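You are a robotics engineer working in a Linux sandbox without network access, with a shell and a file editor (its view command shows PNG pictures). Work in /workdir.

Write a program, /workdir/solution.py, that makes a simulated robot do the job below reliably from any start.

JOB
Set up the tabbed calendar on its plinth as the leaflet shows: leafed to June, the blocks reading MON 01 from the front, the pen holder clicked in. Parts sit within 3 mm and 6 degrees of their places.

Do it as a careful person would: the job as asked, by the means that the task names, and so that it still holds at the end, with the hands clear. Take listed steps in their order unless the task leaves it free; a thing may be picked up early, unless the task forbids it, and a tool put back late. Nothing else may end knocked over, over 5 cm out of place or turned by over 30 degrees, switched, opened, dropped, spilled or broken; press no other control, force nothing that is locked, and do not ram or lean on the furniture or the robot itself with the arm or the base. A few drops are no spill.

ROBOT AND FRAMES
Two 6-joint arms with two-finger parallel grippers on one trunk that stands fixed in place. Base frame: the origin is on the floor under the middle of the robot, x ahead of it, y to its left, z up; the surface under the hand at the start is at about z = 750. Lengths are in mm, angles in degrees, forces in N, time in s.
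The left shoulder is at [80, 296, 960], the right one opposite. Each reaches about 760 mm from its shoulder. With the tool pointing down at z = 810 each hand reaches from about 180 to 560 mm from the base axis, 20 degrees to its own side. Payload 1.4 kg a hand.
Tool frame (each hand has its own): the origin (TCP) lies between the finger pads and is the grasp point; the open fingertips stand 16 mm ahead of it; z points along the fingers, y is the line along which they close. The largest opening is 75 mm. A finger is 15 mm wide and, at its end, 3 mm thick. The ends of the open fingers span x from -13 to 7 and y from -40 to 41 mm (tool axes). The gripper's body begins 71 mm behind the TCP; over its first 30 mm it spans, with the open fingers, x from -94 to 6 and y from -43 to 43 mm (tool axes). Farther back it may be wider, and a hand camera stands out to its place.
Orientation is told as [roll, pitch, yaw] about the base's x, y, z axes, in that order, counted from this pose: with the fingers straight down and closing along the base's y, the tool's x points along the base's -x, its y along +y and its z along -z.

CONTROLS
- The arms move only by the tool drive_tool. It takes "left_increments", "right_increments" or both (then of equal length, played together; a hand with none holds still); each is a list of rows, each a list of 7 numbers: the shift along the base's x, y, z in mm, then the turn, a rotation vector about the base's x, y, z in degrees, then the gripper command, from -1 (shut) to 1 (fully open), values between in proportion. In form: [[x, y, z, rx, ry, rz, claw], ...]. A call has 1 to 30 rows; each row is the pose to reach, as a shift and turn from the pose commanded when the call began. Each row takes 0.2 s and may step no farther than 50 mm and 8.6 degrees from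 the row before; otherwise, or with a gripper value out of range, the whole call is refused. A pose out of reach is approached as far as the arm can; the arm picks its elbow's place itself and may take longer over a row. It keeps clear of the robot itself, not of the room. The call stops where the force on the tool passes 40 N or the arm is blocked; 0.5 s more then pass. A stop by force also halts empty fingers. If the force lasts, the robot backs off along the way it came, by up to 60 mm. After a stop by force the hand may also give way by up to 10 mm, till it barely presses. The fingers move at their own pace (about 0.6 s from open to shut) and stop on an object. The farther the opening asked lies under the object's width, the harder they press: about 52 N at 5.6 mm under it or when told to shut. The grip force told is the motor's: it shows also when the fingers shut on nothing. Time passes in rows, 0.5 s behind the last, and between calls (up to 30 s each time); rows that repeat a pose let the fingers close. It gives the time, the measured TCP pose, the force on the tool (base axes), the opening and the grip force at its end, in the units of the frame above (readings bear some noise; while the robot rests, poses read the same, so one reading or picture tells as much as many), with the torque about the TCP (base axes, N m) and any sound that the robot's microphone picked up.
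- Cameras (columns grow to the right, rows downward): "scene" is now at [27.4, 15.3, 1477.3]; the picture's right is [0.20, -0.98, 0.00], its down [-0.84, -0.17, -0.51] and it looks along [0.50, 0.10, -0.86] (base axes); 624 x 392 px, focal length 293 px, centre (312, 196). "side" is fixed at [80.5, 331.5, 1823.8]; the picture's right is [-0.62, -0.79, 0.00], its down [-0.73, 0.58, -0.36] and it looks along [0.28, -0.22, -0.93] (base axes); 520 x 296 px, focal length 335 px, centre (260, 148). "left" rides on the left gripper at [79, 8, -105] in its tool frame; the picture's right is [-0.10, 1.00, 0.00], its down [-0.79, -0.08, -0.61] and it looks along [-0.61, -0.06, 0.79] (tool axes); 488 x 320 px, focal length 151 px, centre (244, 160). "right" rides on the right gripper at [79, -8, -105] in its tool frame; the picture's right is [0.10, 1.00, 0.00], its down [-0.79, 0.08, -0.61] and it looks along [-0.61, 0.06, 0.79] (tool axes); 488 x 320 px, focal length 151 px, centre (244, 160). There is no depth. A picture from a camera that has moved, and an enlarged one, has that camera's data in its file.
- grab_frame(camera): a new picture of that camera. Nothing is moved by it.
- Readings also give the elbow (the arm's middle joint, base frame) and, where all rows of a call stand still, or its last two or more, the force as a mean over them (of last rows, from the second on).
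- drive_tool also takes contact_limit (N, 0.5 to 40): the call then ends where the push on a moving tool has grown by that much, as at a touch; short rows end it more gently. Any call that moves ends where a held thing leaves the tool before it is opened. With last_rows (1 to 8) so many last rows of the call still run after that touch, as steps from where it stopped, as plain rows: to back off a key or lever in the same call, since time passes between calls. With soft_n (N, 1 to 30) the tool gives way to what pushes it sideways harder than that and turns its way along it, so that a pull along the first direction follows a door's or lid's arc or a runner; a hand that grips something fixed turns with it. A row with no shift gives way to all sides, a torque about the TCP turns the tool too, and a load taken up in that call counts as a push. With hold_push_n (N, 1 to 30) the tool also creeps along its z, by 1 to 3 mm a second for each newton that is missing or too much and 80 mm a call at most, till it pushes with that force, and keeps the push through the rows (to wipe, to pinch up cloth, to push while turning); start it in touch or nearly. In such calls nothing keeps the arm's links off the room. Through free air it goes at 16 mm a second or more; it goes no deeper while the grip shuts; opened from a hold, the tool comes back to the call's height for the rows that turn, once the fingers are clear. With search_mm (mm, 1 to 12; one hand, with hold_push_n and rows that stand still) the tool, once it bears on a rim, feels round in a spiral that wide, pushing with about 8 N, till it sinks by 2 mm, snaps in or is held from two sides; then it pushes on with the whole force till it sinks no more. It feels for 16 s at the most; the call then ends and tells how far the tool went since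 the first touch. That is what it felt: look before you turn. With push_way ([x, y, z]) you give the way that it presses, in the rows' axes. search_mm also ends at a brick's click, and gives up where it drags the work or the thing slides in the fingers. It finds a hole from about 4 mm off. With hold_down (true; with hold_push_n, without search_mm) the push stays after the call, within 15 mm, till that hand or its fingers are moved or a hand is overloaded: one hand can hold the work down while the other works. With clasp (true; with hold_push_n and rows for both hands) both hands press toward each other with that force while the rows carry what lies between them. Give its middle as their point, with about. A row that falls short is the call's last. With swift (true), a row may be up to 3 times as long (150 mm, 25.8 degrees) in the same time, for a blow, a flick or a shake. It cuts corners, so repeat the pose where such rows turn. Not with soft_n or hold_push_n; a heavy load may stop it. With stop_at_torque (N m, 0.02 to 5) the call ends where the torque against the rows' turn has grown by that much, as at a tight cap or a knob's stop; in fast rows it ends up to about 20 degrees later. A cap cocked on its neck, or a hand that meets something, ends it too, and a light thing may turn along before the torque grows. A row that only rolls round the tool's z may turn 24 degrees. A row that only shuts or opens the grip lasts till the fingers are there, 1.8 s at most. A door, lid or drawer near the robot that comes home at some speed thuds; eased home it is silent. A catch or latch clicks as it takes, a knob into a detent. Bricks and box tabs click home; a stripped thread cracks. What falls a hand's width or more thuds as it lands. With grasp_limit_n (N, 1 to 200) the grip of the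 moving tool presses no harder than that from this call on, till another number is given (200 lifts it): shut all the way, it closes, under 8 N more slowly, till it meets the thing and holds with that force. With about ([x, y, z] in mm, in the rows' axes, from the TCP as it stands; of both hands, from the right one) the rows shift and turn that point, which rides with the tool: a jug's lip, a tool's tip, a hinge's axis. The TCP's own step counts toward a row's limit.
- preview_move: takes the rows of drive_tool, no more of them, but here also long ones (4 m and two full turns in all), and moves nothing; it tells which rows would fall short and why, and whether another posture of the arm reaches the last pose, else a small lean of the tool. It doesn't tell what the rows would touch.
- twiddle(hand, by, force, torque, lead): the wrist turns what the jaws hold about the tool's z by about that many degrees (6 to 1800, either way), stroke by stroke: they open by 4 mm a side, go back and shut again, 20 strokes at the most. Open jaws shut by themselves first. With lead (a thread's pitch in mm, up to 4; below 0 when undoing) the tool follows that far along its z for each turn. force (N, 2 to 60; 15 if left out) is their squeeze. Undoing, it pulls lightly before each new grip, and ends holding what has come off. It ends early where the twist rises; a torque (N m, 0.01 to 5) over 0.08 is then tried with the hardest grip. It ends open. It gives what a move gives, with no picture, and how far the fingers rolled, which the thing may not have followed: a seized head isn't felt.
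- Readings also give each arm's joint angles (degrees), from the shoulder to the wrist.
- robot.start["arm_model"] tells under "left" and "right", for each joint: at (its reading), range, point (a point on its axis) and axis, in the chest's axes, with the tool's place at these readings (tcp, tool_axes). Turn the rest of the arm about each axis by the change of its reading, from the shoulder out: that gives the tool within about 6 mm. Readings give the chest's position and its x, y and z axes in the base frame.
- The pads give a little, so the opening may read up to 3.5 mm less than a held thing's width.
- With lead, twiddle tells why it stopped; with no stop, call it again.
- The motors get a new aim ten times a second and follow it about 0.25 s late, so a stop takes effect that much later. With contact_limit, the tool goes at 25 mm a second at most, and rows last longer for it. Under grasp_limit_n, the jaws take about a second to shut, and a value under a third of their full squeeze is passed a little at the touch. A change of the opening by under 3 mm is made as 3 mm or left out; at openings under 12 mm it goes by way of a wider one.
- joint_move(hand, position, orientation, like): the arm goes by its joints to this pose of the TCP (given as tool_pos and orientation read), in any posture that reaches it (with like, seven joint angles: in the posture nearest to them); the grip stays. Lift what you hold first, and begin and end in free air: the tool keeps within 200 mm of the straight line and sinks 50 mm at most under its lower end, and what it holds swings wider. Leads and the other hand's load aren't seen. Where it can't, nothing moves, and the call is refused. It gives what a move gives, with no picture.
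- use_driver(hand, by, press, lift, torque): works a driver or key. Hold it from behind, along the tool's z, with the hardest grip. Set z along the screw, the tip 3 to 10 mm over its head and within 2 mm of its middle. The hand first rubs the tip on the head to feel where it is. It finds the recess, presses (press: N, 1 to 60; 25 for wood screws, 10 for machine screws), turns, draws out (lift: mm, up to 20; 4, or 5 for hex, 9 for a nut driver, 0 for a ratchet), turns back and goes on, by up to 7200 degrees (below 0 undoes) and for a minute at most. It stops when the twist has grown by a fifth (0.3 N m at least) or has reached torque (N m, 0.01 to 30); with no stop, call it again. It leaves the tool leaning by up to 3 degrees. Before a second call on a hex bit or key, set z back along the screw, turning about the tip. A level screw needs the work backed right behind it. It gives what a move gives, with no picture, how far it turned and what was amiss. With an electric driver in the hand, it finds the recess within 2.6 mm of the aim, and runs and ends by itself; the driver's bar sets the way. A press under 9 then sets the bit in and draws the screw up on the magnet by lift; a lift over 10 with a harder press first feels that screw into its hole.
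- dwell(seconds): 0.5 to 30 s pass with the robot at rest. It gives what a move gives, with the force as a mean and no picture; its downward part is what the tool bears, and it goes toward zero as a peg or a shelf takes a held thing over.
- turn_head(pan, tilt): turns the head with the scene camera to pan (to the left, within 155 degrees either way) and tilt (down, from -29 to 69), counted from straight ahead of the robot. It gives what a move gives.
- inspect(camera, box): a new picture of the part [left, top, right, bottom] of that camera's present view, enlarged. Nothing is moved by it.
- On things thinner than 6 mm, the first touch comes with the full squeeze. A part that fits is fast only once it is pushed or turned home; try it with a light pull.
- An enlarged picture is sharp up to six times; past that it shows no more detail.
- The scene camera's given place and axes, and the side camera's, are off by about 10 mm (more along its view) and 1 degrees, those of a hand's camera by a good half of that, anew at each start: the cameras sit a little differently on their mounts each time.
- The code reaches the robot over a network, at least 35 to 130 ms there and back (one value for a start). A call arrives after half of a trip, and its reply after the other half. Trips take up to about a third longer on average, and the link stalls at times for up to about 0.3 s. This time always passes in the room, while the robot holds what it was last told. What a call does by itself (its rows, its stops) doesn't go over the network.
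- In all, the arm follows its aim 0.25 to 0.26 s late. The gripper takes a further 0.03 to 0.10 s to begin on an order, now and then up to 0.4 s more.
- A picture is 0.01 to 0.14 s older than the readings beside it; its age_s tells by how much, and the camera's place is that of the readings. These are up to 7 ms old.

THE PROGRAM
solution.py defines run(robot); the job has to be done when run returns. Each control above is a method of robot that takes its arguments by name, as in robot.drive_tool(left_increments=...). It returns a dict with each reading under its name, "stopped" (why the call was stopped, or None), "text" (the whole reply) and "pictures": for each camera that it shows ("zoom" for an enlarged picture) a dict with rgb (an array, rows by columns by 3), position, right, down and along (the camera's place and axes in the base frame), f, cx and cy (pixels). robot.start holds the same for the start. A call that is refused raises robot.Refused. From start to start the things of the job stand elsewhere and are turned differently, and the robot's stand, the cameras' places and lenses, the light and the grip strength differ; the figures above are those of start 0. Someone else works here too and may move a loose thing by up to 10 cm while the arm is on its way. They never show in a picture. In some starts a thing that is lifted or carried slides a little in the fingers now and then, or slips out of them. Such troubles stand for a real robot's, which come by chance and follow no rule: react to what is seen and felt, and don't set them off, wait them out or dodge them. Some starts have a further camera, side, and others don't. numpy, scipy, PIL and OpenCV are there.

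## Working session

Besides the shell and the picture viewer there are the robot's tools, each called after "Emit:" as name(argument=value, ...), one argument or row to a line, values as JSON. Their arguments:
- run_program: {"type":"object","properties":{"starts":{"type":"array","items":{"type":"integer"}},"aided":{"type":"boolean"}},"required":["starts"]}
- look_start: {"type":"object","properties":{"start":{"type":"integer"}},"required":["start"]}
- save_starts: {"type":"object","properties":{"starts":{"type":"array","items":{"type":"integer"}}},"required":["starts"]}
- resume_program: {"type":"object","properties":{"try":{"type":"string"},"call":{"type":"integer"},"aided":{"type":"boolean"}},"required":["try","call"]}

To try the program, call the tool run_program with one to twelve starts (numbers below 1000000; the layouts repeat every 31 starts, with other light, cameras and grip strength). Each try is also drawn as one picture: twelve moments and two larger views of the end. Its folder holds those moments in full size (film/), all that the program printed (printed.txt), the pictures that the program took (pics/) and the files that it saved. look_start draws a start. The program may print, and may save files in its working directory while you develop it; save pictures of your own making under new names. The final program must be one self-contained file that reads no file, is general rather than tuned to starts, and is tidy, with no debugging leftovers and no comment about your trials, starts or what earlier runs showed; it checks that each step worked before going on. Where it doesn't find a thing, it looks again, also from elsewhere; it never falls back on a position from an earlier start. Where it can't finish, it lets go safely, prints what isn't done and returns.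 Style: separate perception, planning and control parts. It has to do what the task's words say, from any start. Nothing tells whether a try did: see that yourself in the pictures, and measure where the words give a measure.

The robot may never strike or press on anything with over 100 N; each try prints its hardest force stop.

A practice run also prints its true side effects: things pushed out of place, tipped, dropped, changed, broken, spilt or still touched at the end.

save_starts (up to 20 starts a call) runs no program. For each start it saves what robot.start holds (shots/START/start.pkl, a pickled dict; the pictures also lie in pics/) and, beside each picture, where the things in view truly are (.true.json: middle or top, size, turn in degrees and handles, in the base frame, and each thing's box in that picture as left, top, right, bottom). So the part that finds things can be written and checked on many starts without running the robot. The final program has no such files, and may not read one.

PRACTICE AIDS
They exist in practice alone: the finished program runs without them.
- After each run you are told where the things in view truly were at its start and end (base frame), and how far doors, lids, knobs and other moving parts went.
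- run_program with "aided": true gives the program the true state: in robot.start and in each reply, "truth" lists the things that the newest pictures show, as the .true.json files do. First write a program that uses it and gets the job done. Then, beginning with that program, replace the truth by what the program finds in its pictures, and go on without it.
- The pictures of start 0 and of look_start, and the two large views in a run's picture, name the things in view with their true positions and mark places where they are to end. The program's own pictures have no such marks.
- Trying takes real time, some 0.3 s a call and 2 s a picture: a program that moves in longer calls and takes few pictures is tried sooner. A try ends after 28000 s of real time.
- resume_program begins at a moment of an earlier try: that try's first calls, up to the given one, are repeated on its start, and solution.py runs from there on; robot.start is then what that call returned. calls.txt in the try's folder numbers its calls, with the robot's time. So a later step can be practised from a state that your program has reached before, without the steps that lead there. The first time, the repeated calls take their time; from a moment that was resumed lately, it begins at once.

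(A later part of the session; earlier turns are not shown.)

```bash
cd /workdir; cat src/parts.py src/arms.py
```

```text
from vision import *
# ======================================================================
# The parts: their sizes, and edge models of them
# ======================================================================
PAD_TOP = 755.0
PLINTH_TOP = 773.0

# Plinth frame: origin in the middle of its top, x to its right, y to its back.
PLINTH_LOW, PLINTH_HIGH = np.array([-162.5, -90, -18]), np.array([162.5, 90, 0])
PLINTH_CORNERS = box_corners(PLINTH_LOW, PLINTH_HIGH)
RECESS_DEPTH = 5.0
GROOVES = np.array([[-17.6, -8.1, 0], [-17.6, 72.0, 0]])
GROOVE_SIZE = np.array([268.8, 11.6])
POCKETS = {"weekday": np.array([-79.6, -62.4, 0]), "white": np.array([-22.7, -62.4, 0]),
           "red": np.array([18.3, -62.4, 0])}
HOLE = np.array([134.1, -53.4, 0])

# Block frames: origin in the middle, z up; the weekday block reads MON from -y.
BLOCK_SIZES = {"weekday": np.array([62.0, 30, 30]), "white": np.full(3, 30.0), "red": np.full(3, 30.0)}

# Calendar frame: origin in the middle of the ring axis, x to the right, y from foot to rings,
# z out of the front page.
HALF_WIDTH, FOOT, PAGE_FOOT = 109.0, -171.4, -138.5
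TAB_END, TAB_PITCH, TAB_HEIGHT = 133.0, 21.43, 20.1
EAR_END, EAR_TOP = 128.5, -144.5
FRONT_FACE, BACK_FACE = -1.8, -7.0
HINGE, SPREAD = np.array([0, -8, -4.4]), 27.7
CALENDAR_BOX = ([-TAB_END, FOOT, BACK_FACE], [TAB_END, 7, 5])
BACK_BOARD_BOX = ([-TAB_END, FOOT - HINGE[1], -8], [TAB_END, 0, 1])
BACK_BOARD = offset(*HINGE) @ pose(rx(SPREAD))
STANDING = offset(*GROOVES[0] - [0, 0.2, RECESS_DEPTH]) @ pose(rx(90 - SPREAD / 2)) @ offset(0, -FOOT, 3)
TENT_CORNERS = np.r_[box_corners(*CALENDAR_BOX), transform(BACK_BOARD, box_corners(*BACK_BOARD_BOX))]
JUNE = 5
TAB_COLOURS = np.array([[48, 98, 175], [118, 68, 160], [52, 142, 92],
                        [205, 168, 42], [215, 105, 52], [178, 48, 55]], float)

# Holder, pen and rack frames: origin in the middle of the underside, z up.
SHAPES = {"plinth": [(PLINTH_LOW, PLINTH_HIGH)], "calendar": [CALENDAR_BOX],
          "riser": [([-80, -140, -45], [80, -25, BACK_FACE - 1])],
          "rack": [([-55, -25, 0], [55, 25, 34])],
          "holder": [([-12, -12, 0], [12, 12, 14]), ([-9, -9, 14], [9, 9, 56])],
          "pen": [([-5, -5, 0], [5, 5, 134])],
          **{name: [(-size / 2, size / 2)] for name, size in BLOCK_SIZES.items()}}

WOOD_TINT = unit([1, -1, 0])
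BOARD_TINT = unit([-1, -0.2, 1.2])


def chroma(colour):
    return unit(colour - np.mean(colour, -1, keepdims=True))


def add_recess(edges, centre, size):
    """The rim of a rectangular recess, and the foot of each wall that can be seen."""
    corners = centre + np.array([[-1, -1, 0], [1, -1, 0], [1, 1, 0], [-1, 1, 0]]) * np.r_[size, 0] / 2
    for k, wall in enumerate((Y, -X, -Y, X)):
        a, b = corners[k], corners[(k + 1) % 4]
        sunk = 2.2 * wall - 4.7 * Z
        edges.line(a, b, (Z, wall), wall - Z, DARKER, trim=1.5)
        edges.line(a, b, (Z, -wall), wall, DARKER, trim=1.5)
        edges.line(a + sunk, b + sunk, (wall - 0.15 * Z, (size[1 - k % 2] - 2) * Z - 5 * wall), Z, DARKER, trim=2.5)


def plinth_edges():
    edges = Edges(14).box(PLINTH_LOW, PLINTH_HIGH, WOOD_TINT, crease=DARKER)
    for groove in GROOVES:
        add_recess(edges, groove, GROOVE_SIZE)
    for name, pocket in POCKETS.items():
        add_recess(edges, pocket, BLOCK_SIZES[name][:2] + [3.5, 4.2])
    return edges.ring(HOLE - 0.8 * Z, 5.5, DARKER, count=10)


def page_height(month, y):
    return 1 + (3.7 - 0.42 * month) * y / PAGE_FOOT


def tab_corners(month):
    """The corners of a month's tab (January is 0) while its leaf lies on the front board."""
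    side = 1 - 2 * (month % 2)
    low = PAGE_FOOT + month // 2 * TAB_PITCH
    corners = np.array([[HALF_WIDTH, low, 0], [TAB_END, low, 0],
                        [TAB_END, low + TAB_HEIGHT, 0], [HALF_WIDTH, low + TAB_HEIGHT, 0]]) * [side, 1, 1]
    corners[:, 2] = page_height(month, corners[:, 1])
    return corners


def calendar_edges(first_month=0):
    """The front of the calendar, with the leaves from this month on."""
    edges = Edges(15)
    span = np.array([-X, X]) * HALF_WIDTH
    edges.line(*span + [0, FOOT, FRONT_FACE], (Z, Y), Y, BOARD_TINT)
    edges.line(*span + [0, FOOT, FRONT_FACE], (Z, -Y), Y, BOARD_TINT)
    if first_month == 0:
        edges.rim(span + Z, Z, -Y, LIGHTER)
        edges.rim(span + [0, -74.7, 3.0], Z, Y, LIGHTER)
        edges.rim([[-100, -99.6, 3.7], [-3, -99.6, 3.7]], Z, -Y, LIGHTER)
        edges.rim([[1, -86.0, 3.3], [105, -86.0, 3.3]], Z, -Y, LIGHTER)
    for month in range(first_month, 12):
        corners = tab_corners(month)
        for k in range(4):
            a, b = corners[k], corners[(k + 1) % 4]
            edges.rim([a, b], Z, unit(corners.mean(0) - (a + b) / 2), chroma(TAB_COLOURS[month % 6]))
    return edges


def tab_square(month):
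    corners = tab_corners(month)
    return pose(rx(-1.5), corners.mean(0) + np.sign(corners[0, 0]) * X)


def printed_calendar(view, frame, month):
    """The calendar's front at this month, with the print that a view shows of its tabs and its page."""
    tabs = [tab_square(each) for each in range(month, 12)]
    page = [pose(rx(-1.5), [x, y, page_height(month, y)]) for x in range(-96, 97, 16) for y in range(-126, -15, 15)]
    squares = np.array(tabs + page)
    patterns = flat_pictures(view, frame @ squares, Prints.HALF)
    grain = [cv2.cornerMinEigenVal(pattern.mean(-1), 13)[Prints.HALF, Prints.HALF] for pattern in patterns[len(tabs):]]
    chosen = [*range(len(tabs)), *len(tabs) + np.argsort(grain)[-45:]]
    model = calendar_edges(month)
    model.prints = Prints(squares[chosen], [patterns[k] for k in chosen])
    return model


def tab_shows(view, prints, frame, month):
    """Whether a month's tab, with its colour and its name, lies in front."""
    tab = prints[month:month + 1]
    likeness = max((found[2] for found in tab.matches(view, frame, 2)), default=0)
    colour = flat_pictures(view, frame @ tab.squares, Prints.HALF)[0].mean((0, 1))
    return likeness > 0.6 and chroma(colour) @ chroma(tab.patterns[0].mean((0, 1))) > 0.85


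# Tool frame. The outline of the finger on the +y side, with y counted from its pad.
FINGER_INNER = np.array([[-10.3, 0.8, 13.8], [-18.0, 0.8, 5.8], [-24.5, 0.8, -3.2],
                         [-31.6, 0.8, -15.2], [-39.3, 0.8, -27.2], [-43.0, 0.8, -33.2]])
FINGER_OUTER = np.array([[4.4, 2.5, 14.8], [4.4, 4.0, 6.8], [4.3, 5.9, -3.2], [4.6, 7.5, -13.2],
                         [4.9, 11.5, -23.2], [4.8, 15.8, -33.2], [4.7, 20.1, -43.2]])
FINGER_HULL = np.array([[5, 0, 16], [-11, 0, 16], [5, 3, 16], [5, 8, -13], [5, 28, -60],
                        [5, 0, -60], [-25, 0, -3], [-60, 0, -58], [-60, 28, -60]], float)
FINGERTIP = np.array([-3.0, 0, 16])


def finger_points(points, side, opening):
    return (points + [0, opening / 2, 0]) * [1, side, 1]


def finger_edges(opening):
    edges = Edges(6)
    for side in (1, -1):
        edges.rim(finger_points(FINGER_INNER, side, opening), [3, 0, -4], side * Y, DARKER, trim=0.3)
        edges.rim(finger_points(FINGER_OUTER, side, opening), [3, 0, -4], -side * Y, DARKER, trim=0.3)
    return edges


PLINTH_EDGES = plinth_edges()
CALENDAR_EDGES = calendar_edges(0)
from parts import *
# ======================================================================
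# Control: kinematics, and a hand that makes up for friction and offsets
# ======================================================================
ROW_MM, ROW_DEGREES = 44.0, 7.6
FULL_OPENING = 75.0
FINE = (0.7, 0.7, 1.0, 1.0, 1.0, 0.7)


class Chain:
    """The kinematics of one arm."""

    MOVING = [0, 1, 3, 4, 5, 6]
    STRAIGHT_ELBOW = 26.0

    def __init__(self, model, chest):
        self.rest = np.array(model["at"])[self.MOVING]
        self.low, self.high = np.array(model["range"])[self.MOVING].T
        self.points = transform(chest, np.array(model["point"])[self.MOVING])
        self.axes = unit(np.array(model["axis"])[self.MOVING] @ chest[:3, :3].T)
        self.tool = chest @ pose(nearest_rotation(np.array(model["tool_axes"]).T), model["tcp"])
        self.skews = np.cross(np.eye(3), self.axes[:, None])
        self.squares = self.skews @ self.skews

    def links(self, joints):
        """The tool's pose, and a point on each joint's axis with that axis."""
        angles = np.radians(joints - self.rest)[:, None, None]
        turns = np.eye(3) + np.sin(angles) * self.skews + (1 - np.cos(angles)) * self.squares
        rotation, shift, points, axes = np.eye(3), np.zeros(3), np.zeros((6, 3)), np.zeros((6, 3))
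        for k in range(6):
            points[k], axes[k] = rotation @ self.points[k] + shift, rotation @ self.axes[k]
            rotation = rotation @ turns[k]
            shift = points[k] - rotation @ self.points[k]
        return pose(rotation, shift) @ self.tool, points, axes

    def forward(self, joints):
        return self.links(joints)[0]

    def jacobian(self, joints, point):
        """How a point that rides on the tool shifts and turns for a degree of each joint."""
        _, points, axes = self.links(joints)
        return np.r_[np.radians(np.cross(axes, point - points)).T, axes.T]

    def solve(self, goal, seed):
        """The joint angles nearest to this pose, and by how many mm they miss it."""
        joints = np.array(seed, float)
        for _ in range(30):
            tool, points, axes = self.links(joints)
            miss = difference(goal, tool) * [1, 1, 1, 3, 3, 3]
            if length(miss) < 0.02:
                break
            slope = np.r_[np.radians(np.cross(axes, tool[:3, 3] - points)).T, 3 * axes.T]
            step = np.linalg.solve(slope.T @ slope + 0.02 * np.eye(6), slope.T @ miss)
            moved = np.clip(joints + step * min(1, 25 / np.abs(step).max()), self.low, self.high)
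            if length(moved - joints) < 0.002:
                break
            joints = moved
        return joints, length(miss)

    def room(self, joints):
        """Degrees to the nearest end of a joint's range, or to an elbow too straight to be steered well."""
        return float(min(*(joints - self.low), *(self.high - joints), joints[2] - self.STRAIGHT_ELBOW))

    def telling_part(self, joints, change):
        """A change of the joints without the part that hardly moves the tool."""
        slope = self.jacobian(joints, place_of(self.forward(joints))) * np.repeat([1, 4], 3)[:, None]
        return np.linalg.solve(slope.T @ slope + 2 * np.eye(6), slope.T @ slope @ change)


class Link:
    """The robot and its newest readings."""

    def __init__(self, robot):
        self.robot = robot
        self.readings = dict(robot.start)

    def call(self, control, **arguments):
        reply = getattr(self.robot, control)(**arguments)
        self.readings.update(reply)
        return reply

    def picture(self, camera, box=None):
        if box is None:
            return self.call("grab_frame", camera=camera)["pictures"][camera]
        return self.call("inspect", camera=camera, box=[int(edge) for edge in box])["pictures"]["zoom"]


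class Hand:
    """One arm. Poses are true ones: the motors' readings corrected by the offsets learnt so far."""

    DEAD_BAND = np.array([0.33, 0.75, 0.6, 0.45, 0.45, 0.55])
    RIPPLE = np.array([0.07, 0.15, 0.15, 0.14, 0.14, 0.15])
    POSE_NOISE = np.array([1.5, 1.5, 1.5, 0.3, 0.3, 0.3])
    OFFSET_DOUBT = np.array([1.2, 0.7, 0.8, 3.5, 2.5, 3.5, 18, 14, 8])

    def __init__(self, link, name):
        self.link, self.name = link, name
        readings = link.readings
        chest = pose(nearest_rotation(np.array(readings["chest axes"]).T), readings["chest position"])
        self.chain = Chain(readings["arm_model"][name], chest)
        self.aim = self.motor_pose()
        self.claw = float(np.clip(2 * self.opening / FULL_OPENING - 1, -1, 1))
        self.leads = np.array([-self.DEAD_BAND, self.DEAD_BAND])
        self.offsets, self.offset_spread = np.zeros(9), np.diag(self.OFFSET_DOUBT ** 2)
        self.halted = None

    def reading(self, key):
        return np.array(self.link.readings[f"{self.name}_{key}"], float)

    @property
    def opening(self):
        return float(self.reading("gripper_width"))

    def motor_pose(self):
        rotation = Rotation.from_euler("xyz", self.reading("orientation"), degrees=True).as_matrix()
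        return pose(rotation @ TOOL_DOWN, self.reading("tool_pos"))

    @property
    def joints(self):
        return self.chain.solve(self.motor_pose(), self.reading("joint angles")[Chain.MOVING])[0]

    def pose_at(self, joints):
        return shifted(self.chain.forward(joints + self.offsets[:6]), self.offsets[6:])

    @property
    def pose(self):
        return self.pose_at(self.joints)

    def joints_for(self, goal, seed=None):
        """The motor angles for a true pose, or None if it is out of reach."""
        goal = shifted(goal, -self.offsets[6:])
        for start in (seed, self.chain.rest):
            if start is not None:
                joints, miss = self.chain.solve(goal, start)
                if miss < 0.5:
                    return joints - self.offsets[:6]
        return None

    def room_at(self, goal):
        joints = self.joints_for(goal)
        return -90.0 if joints is None else self.chain.room(joints)

    def offset_slope(self, joints, point):
        return np.c_[self.chain.jacobian(joints, point - self.offsets[6:]), np.eye(6, 3)]

    def spread_at(self, joints, point):
        """The covariance of the pose of a point that rides on the tool."""
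        slope = self.offset_slope(joints, point)
        return slope @ self.offset_spread @ slope.T + np.diag(np.square(self.POSE_NOISE))

    def doubt_at(self, point):
        """How far off a thing at this point may seem to the hand: three shifts and three turns."""
        return np.sqrt(np.diag(self.spread_at(self.joints, point))) + np.repeat([2.5, 0.7], 3)

    def learn_offsets(self, seen, known):
        """Corrects the offsets from the pose at which a part with a known pose was seen."""
        joints, tool = self.joints, self.pose
        slope = self.offset_slope(joints, place_of(tool))
        gain = self.offset_spread @ slope.T @ np.linalg.inv(self.spread_at(joints, place_of(tool)))
        self.offsets += gain @ difference(known @ inverse(seen) @ tool, tool)
        self.offset_spread -= gain @ slope @ self.offset_spread

    def send(self, aims, **options):
        """Drives the motors through these poses. Tells whether the last one was commanded."""
        rows, self.halted = [], None
        for aim in aims:
            before = rows[-1] if rows else self.aim
            step = difference(aim, before)
            count = int(max(length(step[:3]) / 49, length(step[3:]) / 8.4)) + 1
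            rows += [nudged(before, step * (k + 1) / count) for k in range(count)]
        for first in range(0, len(rows), 18):
            part = rows[first:first + 18]
            increments = [[*map(float, difference(row, self.aim)), self.claw] for row in part]
            reply = self.link.call("drive_tool", **{f"{self.name}_increments": increments}, **options)
            self.halted = reply["stopped"] or next((key for key in reply if "out of reach" in key), None)
            self.aim = self.motor_pose() if self.halted else part[-1]
            if self.halted:
                return False
        return True

    def follow(self, path, learn=True, **options):
        """Takes the joints along a path, each commanded ahead by the lead that its friction needs."""
        at, aims = self.joints, []
        for joints in path:
            way = np.clip((joints - at) / 0.08, -1, 1)
            lead = self.leads.mean(0) + way * (self.leads[1] - self.leads[0]) / 2
            aims.append(self.chain.forward(np.clip(joints + lead, self.chain.low + 0.3, self.chain.high - 0.3)))
            at = joints
        done = self.send(aims, **options)
        if done and learn:
            miss = np.clip(self.chain.telling_part(at, at - self.joints) * np.abs(way), -4, 4)
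            own = np.clip(miss, -0.3, 0.3)
            self.leads += miss - own + 0.2 * own
            self.leads[(way > 0).astype(int), np.arange(6)] += 0.35 * own
            half = np.clip((self.leads[1] - self.leads[0]) / 2, 0.5 * self.DEAD_BAND, 1.8 * self.DEAD_BAND)
            self.leads = self.leads.mean(0) + [-half, half]
        return done

    def path_through(self, poses, pace=1.0):
        """Joint angles along straight lines through these poses, or None if one is out of reach."""
        path, before = [self.joints], self.pose
        for goal in poses:
            step = difference(goal, before)
            count = int(max(length(step[:3]) / ROW_MM, length(step[3:]) / ROW_DEGREES) / pace) + 1
            for k in range(count):
                path.append(self.joints_for(nudged(before, step * (k + 1) / count), path[-1]))
                if path[-1] is None:
                    return None
            before = goal
        return path[1:]

    def path_over(self, stops, pace=1.0):
        """Joint angles along straight lines in joint space, eased at the ends of each."""
        path = [self.joints]
        for end in stops:
            start = path[-1]
            knots = [self.chain.forward(joints) for joints in np.linspace(start, end, 9)]
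            steps = np.array([difference(b, a) for a, b in zip(knots, knots[1:])])
            rows = 8 * max(np.linalg.norm(steps[:, :3], axis=1).max() / ROW_MM,
                           np.linalg.norm(steps[:, 3:], axis=1).max() / ROW_DEGREES) / pace
            speeds = np.r_[0.5, np.ones(int(rows)), 0.5]
            path += [start + (end - start) * share for share in np.cumsum(speeds) / speeds.sum()]
        return path[1:]

    def glide(self, *poses, pace=1.0, **options):
        path = self.path_through(poses, pace)
        return path is not None and self.follow(path, **options)

    def swing(self, goal, pace=1.0, **options):
        end = self.joints_for(goal, self.joints)
        return end is not None and self.follow(self.path_over([end], pace), **options)

    def settle(self, goal, point=None, within=FINE, tries=7):
        """Brings a point of the tool frame to its place, moving only the joints that help.

        within gives the error to put up with: three shifts and three turns, in the base axes.
        """
        carried = offset(*(FINGERTIP if point is None else point))
        weights = 1 / np.array(within, float)
        for attempt in range(tries + 1):
            joints = self.joints
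            at = self.pose_at(joints) @ carried
            miss = difference(goal @ carried, at) * weights
            if np.abs(miss).max() < 1 or attempt == tries:
                break
            if np.abs(miss).max() > 8:
                moved = self.glide(goal, pace=0.4)
            else:
                slope = self.chain.jacobian(joints, place_of(at) - self.offsets[6:]) * weights[:, None]
                moved = self.follow([joints + self.steadiest_step(slope, miss)])
            if not moved:
                return False
        return bool(np.abs(miss).max() < 2)

    def steadiest_step(self, slope, miss):
        """The joint step that leaves the least error, given that each joint moved adds its ripple."""
        ripple = (slope ** 2).sum(0) * self.RIPPLE ** 2
        options = []
        for used in list(itertools.product((0.0, 1.0), repeat=6))[1:]:
            part = slope * used
            step = np.linalg.solve(part.T @ part + 0.01 * np.eye(6), part.T @ miss)
            options.append((length(miss - part @ step) ** 2 + ripple @ used, step))
        return min(options, key=lambda option: option[0])[1]

    def lean(self, shift, rows=1):
        """Commands the hand that much farther, so that it presses on what it touches."""
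        return self.send([shifted(self.aim, np.multiply(shift, (k + 1) / rows)) for k in range(rows)])

    def relax(self):
        """Commands the hand to where it is, so that it does not spring away when it lets go."""
        self.leads = np.array([-self.DEAD_BAND, self.DEAD_BAND])
        return self.send([self.motor_pose()])

    def open_to(self, opening, **options):
        self.claw = float(np.clip(2 * opening / FULL_OPENING - 1, -1, 1))
        return self.send([self.aim], **options)
```

```bash
cd /workdir; cat src/eyes.py src/room.py src/plans.py
```

```text
from arms import *
# ======================================================================
# Perception: the cameras
# ======================================================================


def given_camera(picture):
    axes = np.column_stack([picture["right"], picture["down"], picture["along"]])
    return pose(nearest_rotation(axes), picture["position"])


class Camera:
    """A camera whose pose is kept more exactly than its pictures tell."""

    def __init__(self, link, name):
        self.link, self.name = link, name
        self.lens = link.robot.start["pictures"][name]
        self.pose = given_camera(self.lens)

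    def scale_at(self, point):
        return View(self.lens, self.pose).scale_at(point)

    def look(self, points=None, margin=6):
        """A new view; with points, one enlarged on them."""
        camera, box = self.pose, None
        if points is not None:
            whole = View(self.lens, camera)
            pixels = whole.project(points)
            low, high = (np.clip(corner, 0, whole.size) for corner in (pixels.min(0) - margin, pixels.max(0) + margin))
            half = np.maximum(high - low, whole.size / 6) / 2
            middle = np.clip((low + high) / 2, half, whole.size - half)
            box = np.r_[middle - half, middle + half] if (2 * half < 0.9 * whole.size).all() else None
        return View(self.link.picture(self.name, box), camera)

    def sight(self, model, guess, doubt, least, hidden=()):
        """The pose of a part near the guessed one, or None if less than the least share of it shows.

        hidden lists bodies that block the view, by their corners.
        """
        corners = transform(guess, model.ends[:, 0])
        view = self.look(corners, 4 + 2 * max(doubt[:3]) * self.scale_at(corners.mean(0)))
        for points in hidden:
            view.hide(points)
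        fit = locate(view, model, guess, doubt, least + 0.1)
        return fit.frame if fit.support >= least and fit.count >= 16 else None


class HandCamera(Camera):
    """The camera on a hand. Its place on the hand is measured on the outline of the fingers."""

    def __init__(self, hand):
        self.link, self.name, self.hand = hand.link, hand.name, hand
        self.lens = self.link.robot.start["pictures"][self.name]
        self.mount = inverse(hand.motor_pose()) @ given_camera(self.lens)

    @property
    def pose(self):
        return self.hand.pose @ self.mount

    def aimed(self, rotation, target, distance, above=24.0):
        """The pose of a hand turned like this that shows a target so many degrees above its fingers."""
        sight = rotation @ self.mount[:3, :3] @ rx(above) @ Z
        return pose(rotation, target - distance * sight - rotation @ place_of(self.mount))

    def measure_mount(self):
        """Tells whether the fingers stood out well enough."""
        eye = offset(*place_of(self.mount))
        model = Edges().add(finger_edges(self.hand.opening), inverse(eye))
        view = Camera.look(self, transform(self.hand.pose @ eye, model.ends[:, 0]), margin=18)
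        view.camera = self.mount
        fit = locate(view, model, eye, (5, 4, 5, 0.4, 0.4, 0.4), enough=0.85)
        if fit.support > 0.75:
            self.mount = eye @ inverse(fit.frame) @ self.mount
        return fit.support > 0.75

    def look(self, points=None, margin=6):
        view = super().look(points, margin)
        tool = self.hand.pose
        for side in (1, -1):
            view.hide(transform(tool, finger_points(FINGER_HULL, side, self.hand.opening)), 2)
        view.hide(transform(tool, box_corners([-60, -50, -90], [14, 50, -56])), 2)
        return view
from eyes import *
# ======================================================================
# Planning: what stands in the way, and routes round it
# ======================================================================
FINGER_SECTIONS = ((15, -10, 3), (6, -18, 4), (-3, -25, 6), (-14, -32, 8), (-25, -39, 12),
                   (-36, -47, 17), (-48, -62, 22))


def surface_balls(low, high, spacing):
    """Points on the faces of a box, as balls without a radius."""
    low, high = np.array(low, float), np.array(high, float)
    axes = [np.linspace(a, b, int(np.ceil((b - a) / spacing)) + 1) for a, b in zip(low, high)]
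    points = np.array(list(itertools.product(*axes)))
    points = points[((points == low) | (points == high)).any(1)]
    return np.c_[points, np.zeros(len(points))]


def rod_balls(a, b, radius, count):
    return np.c_[np.linspace(a, b, count), np.full(count, radius)]


def moved_balls(frame, balls):
    return np.c_[transform(frame, balls[:, :3]), balls[:, 3]]


def gap_between(some, others):
    return (cdist(some[:, :3], others[:, :3]) - some[:, 3:] - others[:, 3]).min()


FINGER_BALLS = np.concatenate([surface_balls([low, 0, z], [5, thick, z], 14) for z, low, thick in FINGER_SECTIONS])
PALM_BALLS = np.r_[surface_balls([-94, -43, -101], [6, 43, -60], 15),
                   rod_balls([-44, 0, -110], [-44, 0, -190], 31, 5)]


class Room:
    """Named groups of boxes that an arm has to keep clear of."""

    def __init__(self):
        self.groups = {}

    def add(self, name, frame, *boxes):
        self.groups.setdefault(name, []).extend(
            (frame @ offset(*np.add(low, high) / 2), np.subtract(high, low) / 2) for low, high in boxes)

    def put(self, name, frame, *boxes):
        self.remove(name)
        self.add(name, frame, *boxes)

    def remove(self, *names):
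        for name in names:
            self.groups.pop(name, None)

    def gaps(self, balls, ignore=()):
        """For each group, how near these balls (x, y, z, radius) come to it."""
        gaps = {}
        for name, boxes in self.groups.items():
            for frame, half in boxes if name not in ignore else ():
                beyond = np.abs((balls[:, :3] - frame[:3, 3]) @ frame[:3, :3]) - half
                apart = np.sqrt(np.square(np.maximum(beyond, 0)).sum(1)) + np.minimum(beyond.max(1), 0)
                gaps[name] = min(gaps.get(name, np.inf), (apart - balls[:, 3]).min())
        return gaps


TRUNK = Room()
TRUNK.put("robot", np.eye(4), ([-200, -433, 791], [170, 433, 855]), ([-100, -50, 0], [50, 50, 1600]),
          ([7, 247, 850], [113, 353, 1003]), ([7, -353, 850], [113, -247, 1003]))


class Pilot:
    """Plans one arm's moves so that it, and what it holds, keep clear of the room and the other arm."""

    def __init__(self, hand, camera, room):
        self.hand, self.camera, self.room = hand, camera, room
        self.other = None
        self.load = np.zeros((0, 4))

    def tool_balls(self, opening):
        eye = place_of(self.camera.mount)
        finger = FINGER_BALLS + [0, opening / 2, 0, 0]
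        return np.r_[self.load, finger, finger * [1, -1, 1, 1], PALM_BALLS,
                     rod_balls([-15, 0, -125], eye, 9, 8), [[*eye, 19]] * 3]

    def arm_balls(self, joints):
        """The tool's pose, and balls that cover the arm down to its wrist."""
        tool, points, axes = self.hand.chain.links(joints + self.hand.offsets[:6])
        elbow, wrist, heel = points[2], points[3], transform(tool, [-44, 0, -166])
        outward = unit(points[4] - heel)
        balls = np.r_[rod_balls(points[1], elbow, 45, 5), rod_balls(elbow, wrist, 44, 7),
                      rod_balls(wrist, wrist + 70 * outward, 36, 3), rod_balls(heel, heel + 72 * outward, 34, 4)]
        shift = self.hand.offsets[6:]
        return shifted(tool, shift), balls + [*shift, 0]

    def gaps(self, joints, opening=None, ignore=()):
        tool, arm = self.arm_balls(joints)
        fingers = self.tool_balls(self.hand.opening if opening is None else opening)
        balls = np.r_[moved_balls(tool, fingers), arm[5:]]
        gaps = self.room.gaps(balls, ignore)
        gaps.update(TRUNK.gaps(moved_balls(self.hand.chain.forward(joints) @ inverse(tool), balls)))
        gaps["upper arm"] = gap_between(arm[:5], balls[:len(fingers)]) - 8
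        if "other arm" not in ignore:
            gaps["other arm"] = gap_between(self.other.balls(), balls[::-3]) - 10
        return gaps

    def balls(self):
        """A rough cover of the whole arm as it stands."""
        tool, arm = self.arm_balls(self.hand.joints)
        return np.r_[arm, moved_balls(tool, self.tool_balls(self.hand.opening)[::-4])]

    def clearance(self, joints, opening=None, ignore=()):
        return min(self.gaps(joints, opening, ignore).values())

    def merit(self, poses, opening=None, ignore=(), spare=12.0, gap=15.0):
        """How well the arm can take these poses: 1 with all the joint range and room asked for, under 0 if not."""
        joints, worst = None, 1.0
        for goal in poses:
            joints = self.hand.joints_for(goal, joints)
            if joints is None:
                return -9.0
            worst = min(worst, (self.hand.chain.room(joints) - 3) / spare,
                        (self.clearance(joints, opening, ignore) - 2) / gap)
            if worst < 0:
                break
        return worst

    def best(self, options, poses_of=lambda goal: [goal], **terms):
        """The first of the options with full merit, else the one with the most; None if none will do."""
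        chosen, most = None, 0.0
        for option in options:
            merit = self.merit(poses_of(option), **terms)
            if merit > most:
                chosen, most = option, merit
            if most >= 1:
                break
        return chosen

    def viewpoint(self, target, eyes):
        """A free pose with the camera at one of these places, and the target just clear of the fingers."""
        options = []
        for eye in eyes:
            cameras = [pose(axes_from(target - eye, 0.01 * X - Z) @ rz(roll) @ rx(-26), eye) for roll in range(0, 360, 15)]
            options += sorted((camera @ inverse(self.camera.mount) for camera in cameras), key=self.hand.room_at)[:-7:-1]
        return self.best(options, spare=15, gap=28)

    def stretch_is_clear(self, start, end, needs, ignore):
        """Whether a straight joint move keeps a gap that grows from what is needed at its ends."""
        count = int(np.abs(end - start).max() / 3) + 2
        for share in sorted(np.linspace(0, 1, count + 1)[1:-1], key=lambda each: abs(each - 0.5)):
            need = min(needs[0] + 2 * share * count, needs[1] + 2 * (1 - share) * count, 22)
            if self.clearance(start + (end - start) * share, ignore=ignore) < need:
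                return False
        return True

    def route(self, goal, ignore=()):
        """Joint angles to pass through on a free way to this pose, or None."""
        start = self.hand.joints
        end = self.hand.joints_for(goal, start)
        if end is None:
            return None
        first, last = (min(self.clearance(joints, ignore=ignore), 22) - 4 for joints in (start, end))
        if self.stretch_is_clear(start, end, (first, last), ignore):
            return [end]
        for stops in self.detours(start, end):
            knots, needs = [start, *stops, end], [first] + [22] * len(stops) + [last]
            if all(self.hand.chain.room(stop) > 3 and self.clearance(stop, ignore=ignore) > 22 for stop in stops) \
                    and all(self.stretch_is_clear(*knots[k:k + 2], needs[k:k + 2], ignore) for k in range(len(stops) + 1)):
                return knots[1:]
        return None

    def detours(self, start, end):
        """Lists of stops between two postures, the shorter ways first."""
        chance = np.random.default_rng(0)
        for size in np.linspace(0.2, 1.0, 9):
            for count in (1, 2) * 12:
                stops = []
                for share in [chance.uniform(0.1, 0.9)] if count == 1 else [0.1, 0.9]:
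                    joints = start + (end - start) * share
                    tool = self.hand.pose_at(joints)
                    away = size * (chance.normal([-50, 0, 140], 60) - 60 * tool[:3, 2])
                    stops.append(self.hand.chain.solve(shifted(tool, away), joints)[0])
                yield stops

    def go(self, goal, pace=1.0, ignore=()):
        """Takes the hand to this pose through free air. Tells whether it got there."""
        stops = None if goal is None else self.route(goal, ignore)
        return stops is not None and self.hand.follow(self.hand.path_over(stops, pace))
from room import *
# ======================================================================
# Planning: where things stand, and how the hands take and move them
# ======================================================================


class Layout(Room):
    """The poses of the things on the desk, kept together with the room that they take up."""

    def __init__(self):
        super().__init__()
        self.poses = {}

    def __getitem__(self, name):
        return self.poses[name]

    def note(self, name, frame):
        self.poses[name] = frame
        self.put(name, frame, *SHAPES[name])

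    def note_pad(self, frame):
        """Also closes the desk round the pad: the leaflet behind it, and the odds and ends beside it."""
        self.poses["pad"] = frame
        self.put("desk", frame, ([-1500, -900, -700], [1500, 900, 0]))
        self.put("surroundings", frame, ([-1500, 205, 0], [1500, 900, 40]), ([500, -170, 0], [1500, 900, 45]),
                 ([-900, -70, 0], [-650, 900, 325]))
        self.put("leaflet", frame @ offset(0, 175, -5) @ pose(rx(-25)), ([-170, 0, 0], [330, 200, 340]))

    def note_standing(self, frame):
        self.note("calendar", frame)
        self.add("calendar", frame @ BACK_BOARD, BACK_BOARD_BOX)


def balls_of(name, grip, spacing=20):
    """A thing as balls in the tool frame, when the tool has this pose in the thing's frame."""
    return moved_balls(inverse(grip), np.concatenate([surface_balls(*box, spacing) for box in SHAPES[name]]))


def tip_at(rotation, place):
    return pose(rotation, place - rotation @ FINGERTIP)


FOOT_OPENING = 58.0
FOOT_POSTURES = [(slant, dip) for dip in (30, 35, 39, 43) for slant in (32, 24)]


def foot_grip(slant, dip=0.0):
    """The left hand on the calendar's lower edge, coming so many degrees from its left and from above."""
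    return tip_at(rz(25 - slant) @ rx(-dip) @ rz(-25) @ axes_from(Y, -Z), np.array([-80, FOOT + 19, -4.4]))


def foot_approach(slant, dip):
    """From the front, till the lower finger is under the edge that overhangs the riser; then up."""
    under = shifted(foot_grip(slant, dip), [0, 6 - 0.4 * dip, -23.5]) @ offset(y=-FOOT_OPENING / 2)
    return [shifted(under, way * rz(-slant) @ Y + up * Z) for way, up in ((-45, 60), (-28, 0), (0, 0), (15, 60), (15, 145))]


def ring_grip(x=10.0, y=-2.0, z=-1.0, slant=50.0, lean=35.0):
    """The right hand on the calendar's rings, coming from the right; x, y and z place its fingertips."""
    return tip_at(rx(lean) @ rz(-slant) @ axes_from(-Y, Z), np.array([x, y, z]))


RING_LOOKS = (ring_grip(20, -50, -3, 15, 85) @ offset(z=-150), ring_grip(125, -60, 85))
RING_APPROACH = (ring_grip(50, 35, 60), ring_grip(30, 40, 20), ring_grip(10, 25))


def handover_poses():
    """Poses of the calendar in which the left hand may offer it."""
    for roll, height, y, x, yaw in itertools.product((20, 35), (960, 1000), (50, 0, 100), (460, 420, 380), (-130, -140, -120)):
        yield pose(rz(yaw) @ ry(roll), [x, y, height]) @ offset(y=85)


def leaf_pose(month, posture, angle, beside=0.0):
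    """The shut fingers behind a month's tab, in the standing calendar's frame, with its leaf at this angle."""
    side = 1 - 2 * (month % 2)
    yaw, pitch = (np.interp(angle, (5, 80), ends) for ends in zip(posture, (30, 15)))
    rotation = STANDING[:3, :3].T @ axes_from(rz(-side * yaw) @ ry(-side * pitch) @ X * -side, side * Z)
    touch = [np.interp(angle, (0, 50, 90, 166), values)
             for values in ((4.5, 4.5, -22, -23), (0, 5 * side, 5 * side, 0), (-4, -4, -2, -2))]
    tab = rx(-angle) @ [side * (TAB_END - 1 + beside), tab_corners(month)[:, 1].mean(), 2]
    return pose(rotation, tab - rotation @ touch)


def leaf_stroke(month, posture):
    """The hand's poses for turning one leaf: ready, beside the tab, behind it, over the top and away."""
    behind = np.degrees(10 / tab_corners(month)[:, 1].mean())
    steps = [(22, 45), (behind, 28), *((angle, 0) for angle in np.r_[behind, 4:198:8]), (180, 45)]
    return [leaf_pose(month, posture, *step) for step in steps]


LEAF_POSTURES = [(yaw, pitch) for pitch in (22, 29, 36) for yaw in (35, 45, 25, 15)]


def rib_grip(way, lean):
    """A fingertip in each of the plinth's grooves."""
    depth = RECESS_DEPTH - 8 * np.sin(np.radians(abs(lean)))
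    return tip_at(ry(lean) @ rz(way) @ TOOL_DOWN, GROOVES.mean(0) * Y - depth * Z)


RIB_GRIPS = [rib_grip(way, lean) for lean in (0, 9, -9, 16, -16) for way in (0, 180)]


def plinth_ways(layout):
    """Ways to turn the plinth toward the robot, as lists of its poses; the fuller turns come first.

    It is turned where it stands if there is room, else drawn from under the calendar and turned in the air.
    """
    start, pad = layout["plinth"], layout["pad"]
    body = balls_of("plinth", np.eye(4))
    askew = abs(wrap(yaw_of(start) - yaw_of(pad)))

    def free(frames):
        return all(min(layout.gaps(moved_balls(frame, body), ("plinth", "desk")).values()) > 6 for frame in frames)

    def raised(frame):
        """Up, and toward the robot where nothing stands in the way."""
        rises = ([shifted(frame, share * (62 * Z - back * pad[:3, 1])) for share in (0.1, 0.4, 0.7, 1)] for back in (35, 15, 0))
        return next(filter(free, rises), [None])[-1]

    slides = (shifted(start, right * pad[:3, 0]) for right in range(0, 70, 10))
    slid = next((frame for frame in slides if raised(frame) is not None), None)
    rise = None if slid is None else [shifted(start, 6 * Z), shifted(slid, 6 * Z), raised(slid)]
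    for short, y, x, sign in itertools.product((0, 5, 20, 45, 80), (25, 5, -15, -40), (37, 15, 60), (1, -1)):
        end = pad @ pose(rz(sign * short), [x, y, PLINTH_TOP - PAD_TOP])
        if short < askew - 4 and free([end]):
            low = [shifted(nudged(start, share * difference(end, start)), 6 * Z) for share in np.linspace(0, 1, 7)]
            if free(low[1:]):
                yield [*low, end]
            angle, above = wrap(yaw_of(end) - yaw_of(start)), raised(end)
            for whole in (angle, angle - 360 * np.sign(angle)) if rise and above is not None else ():
                turning = [pose(rz(yaw_of(start) + part), transform(pad, [35, min(y - 25, -15), 80])) for part in np.linspace(0, whole, 9)]
                yield [*rise, *turning, above, shifted(end, 6 * Z), end]


CALENDAR_FEET = np.array([[x, FOOT, -3] for x in (-70, 70)] + [transform(BACK_BOARD, [0, FOOT - HINGE[1], -3])])
CALENDAR_WAIST = np.array([[x, FOOT / 2, 0] for x in (-50, 50)])


def seating_error(calendar, points=CALENDAR_FEET):
    """How far (mm) these points of the calendar are from their places, given its pose in the plinth's frame."""
    return float(np.linalg.norm(transform(calendar, points) - transform(STANDING, points), axis=1).max())


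def in_grooves(calendar):
    return bool((np.abs(transform(calendar, CALENDAR_FEET) - transform(STANDING, CALENDAR_FEET)) < [7, 6, 2.6]).all())
```

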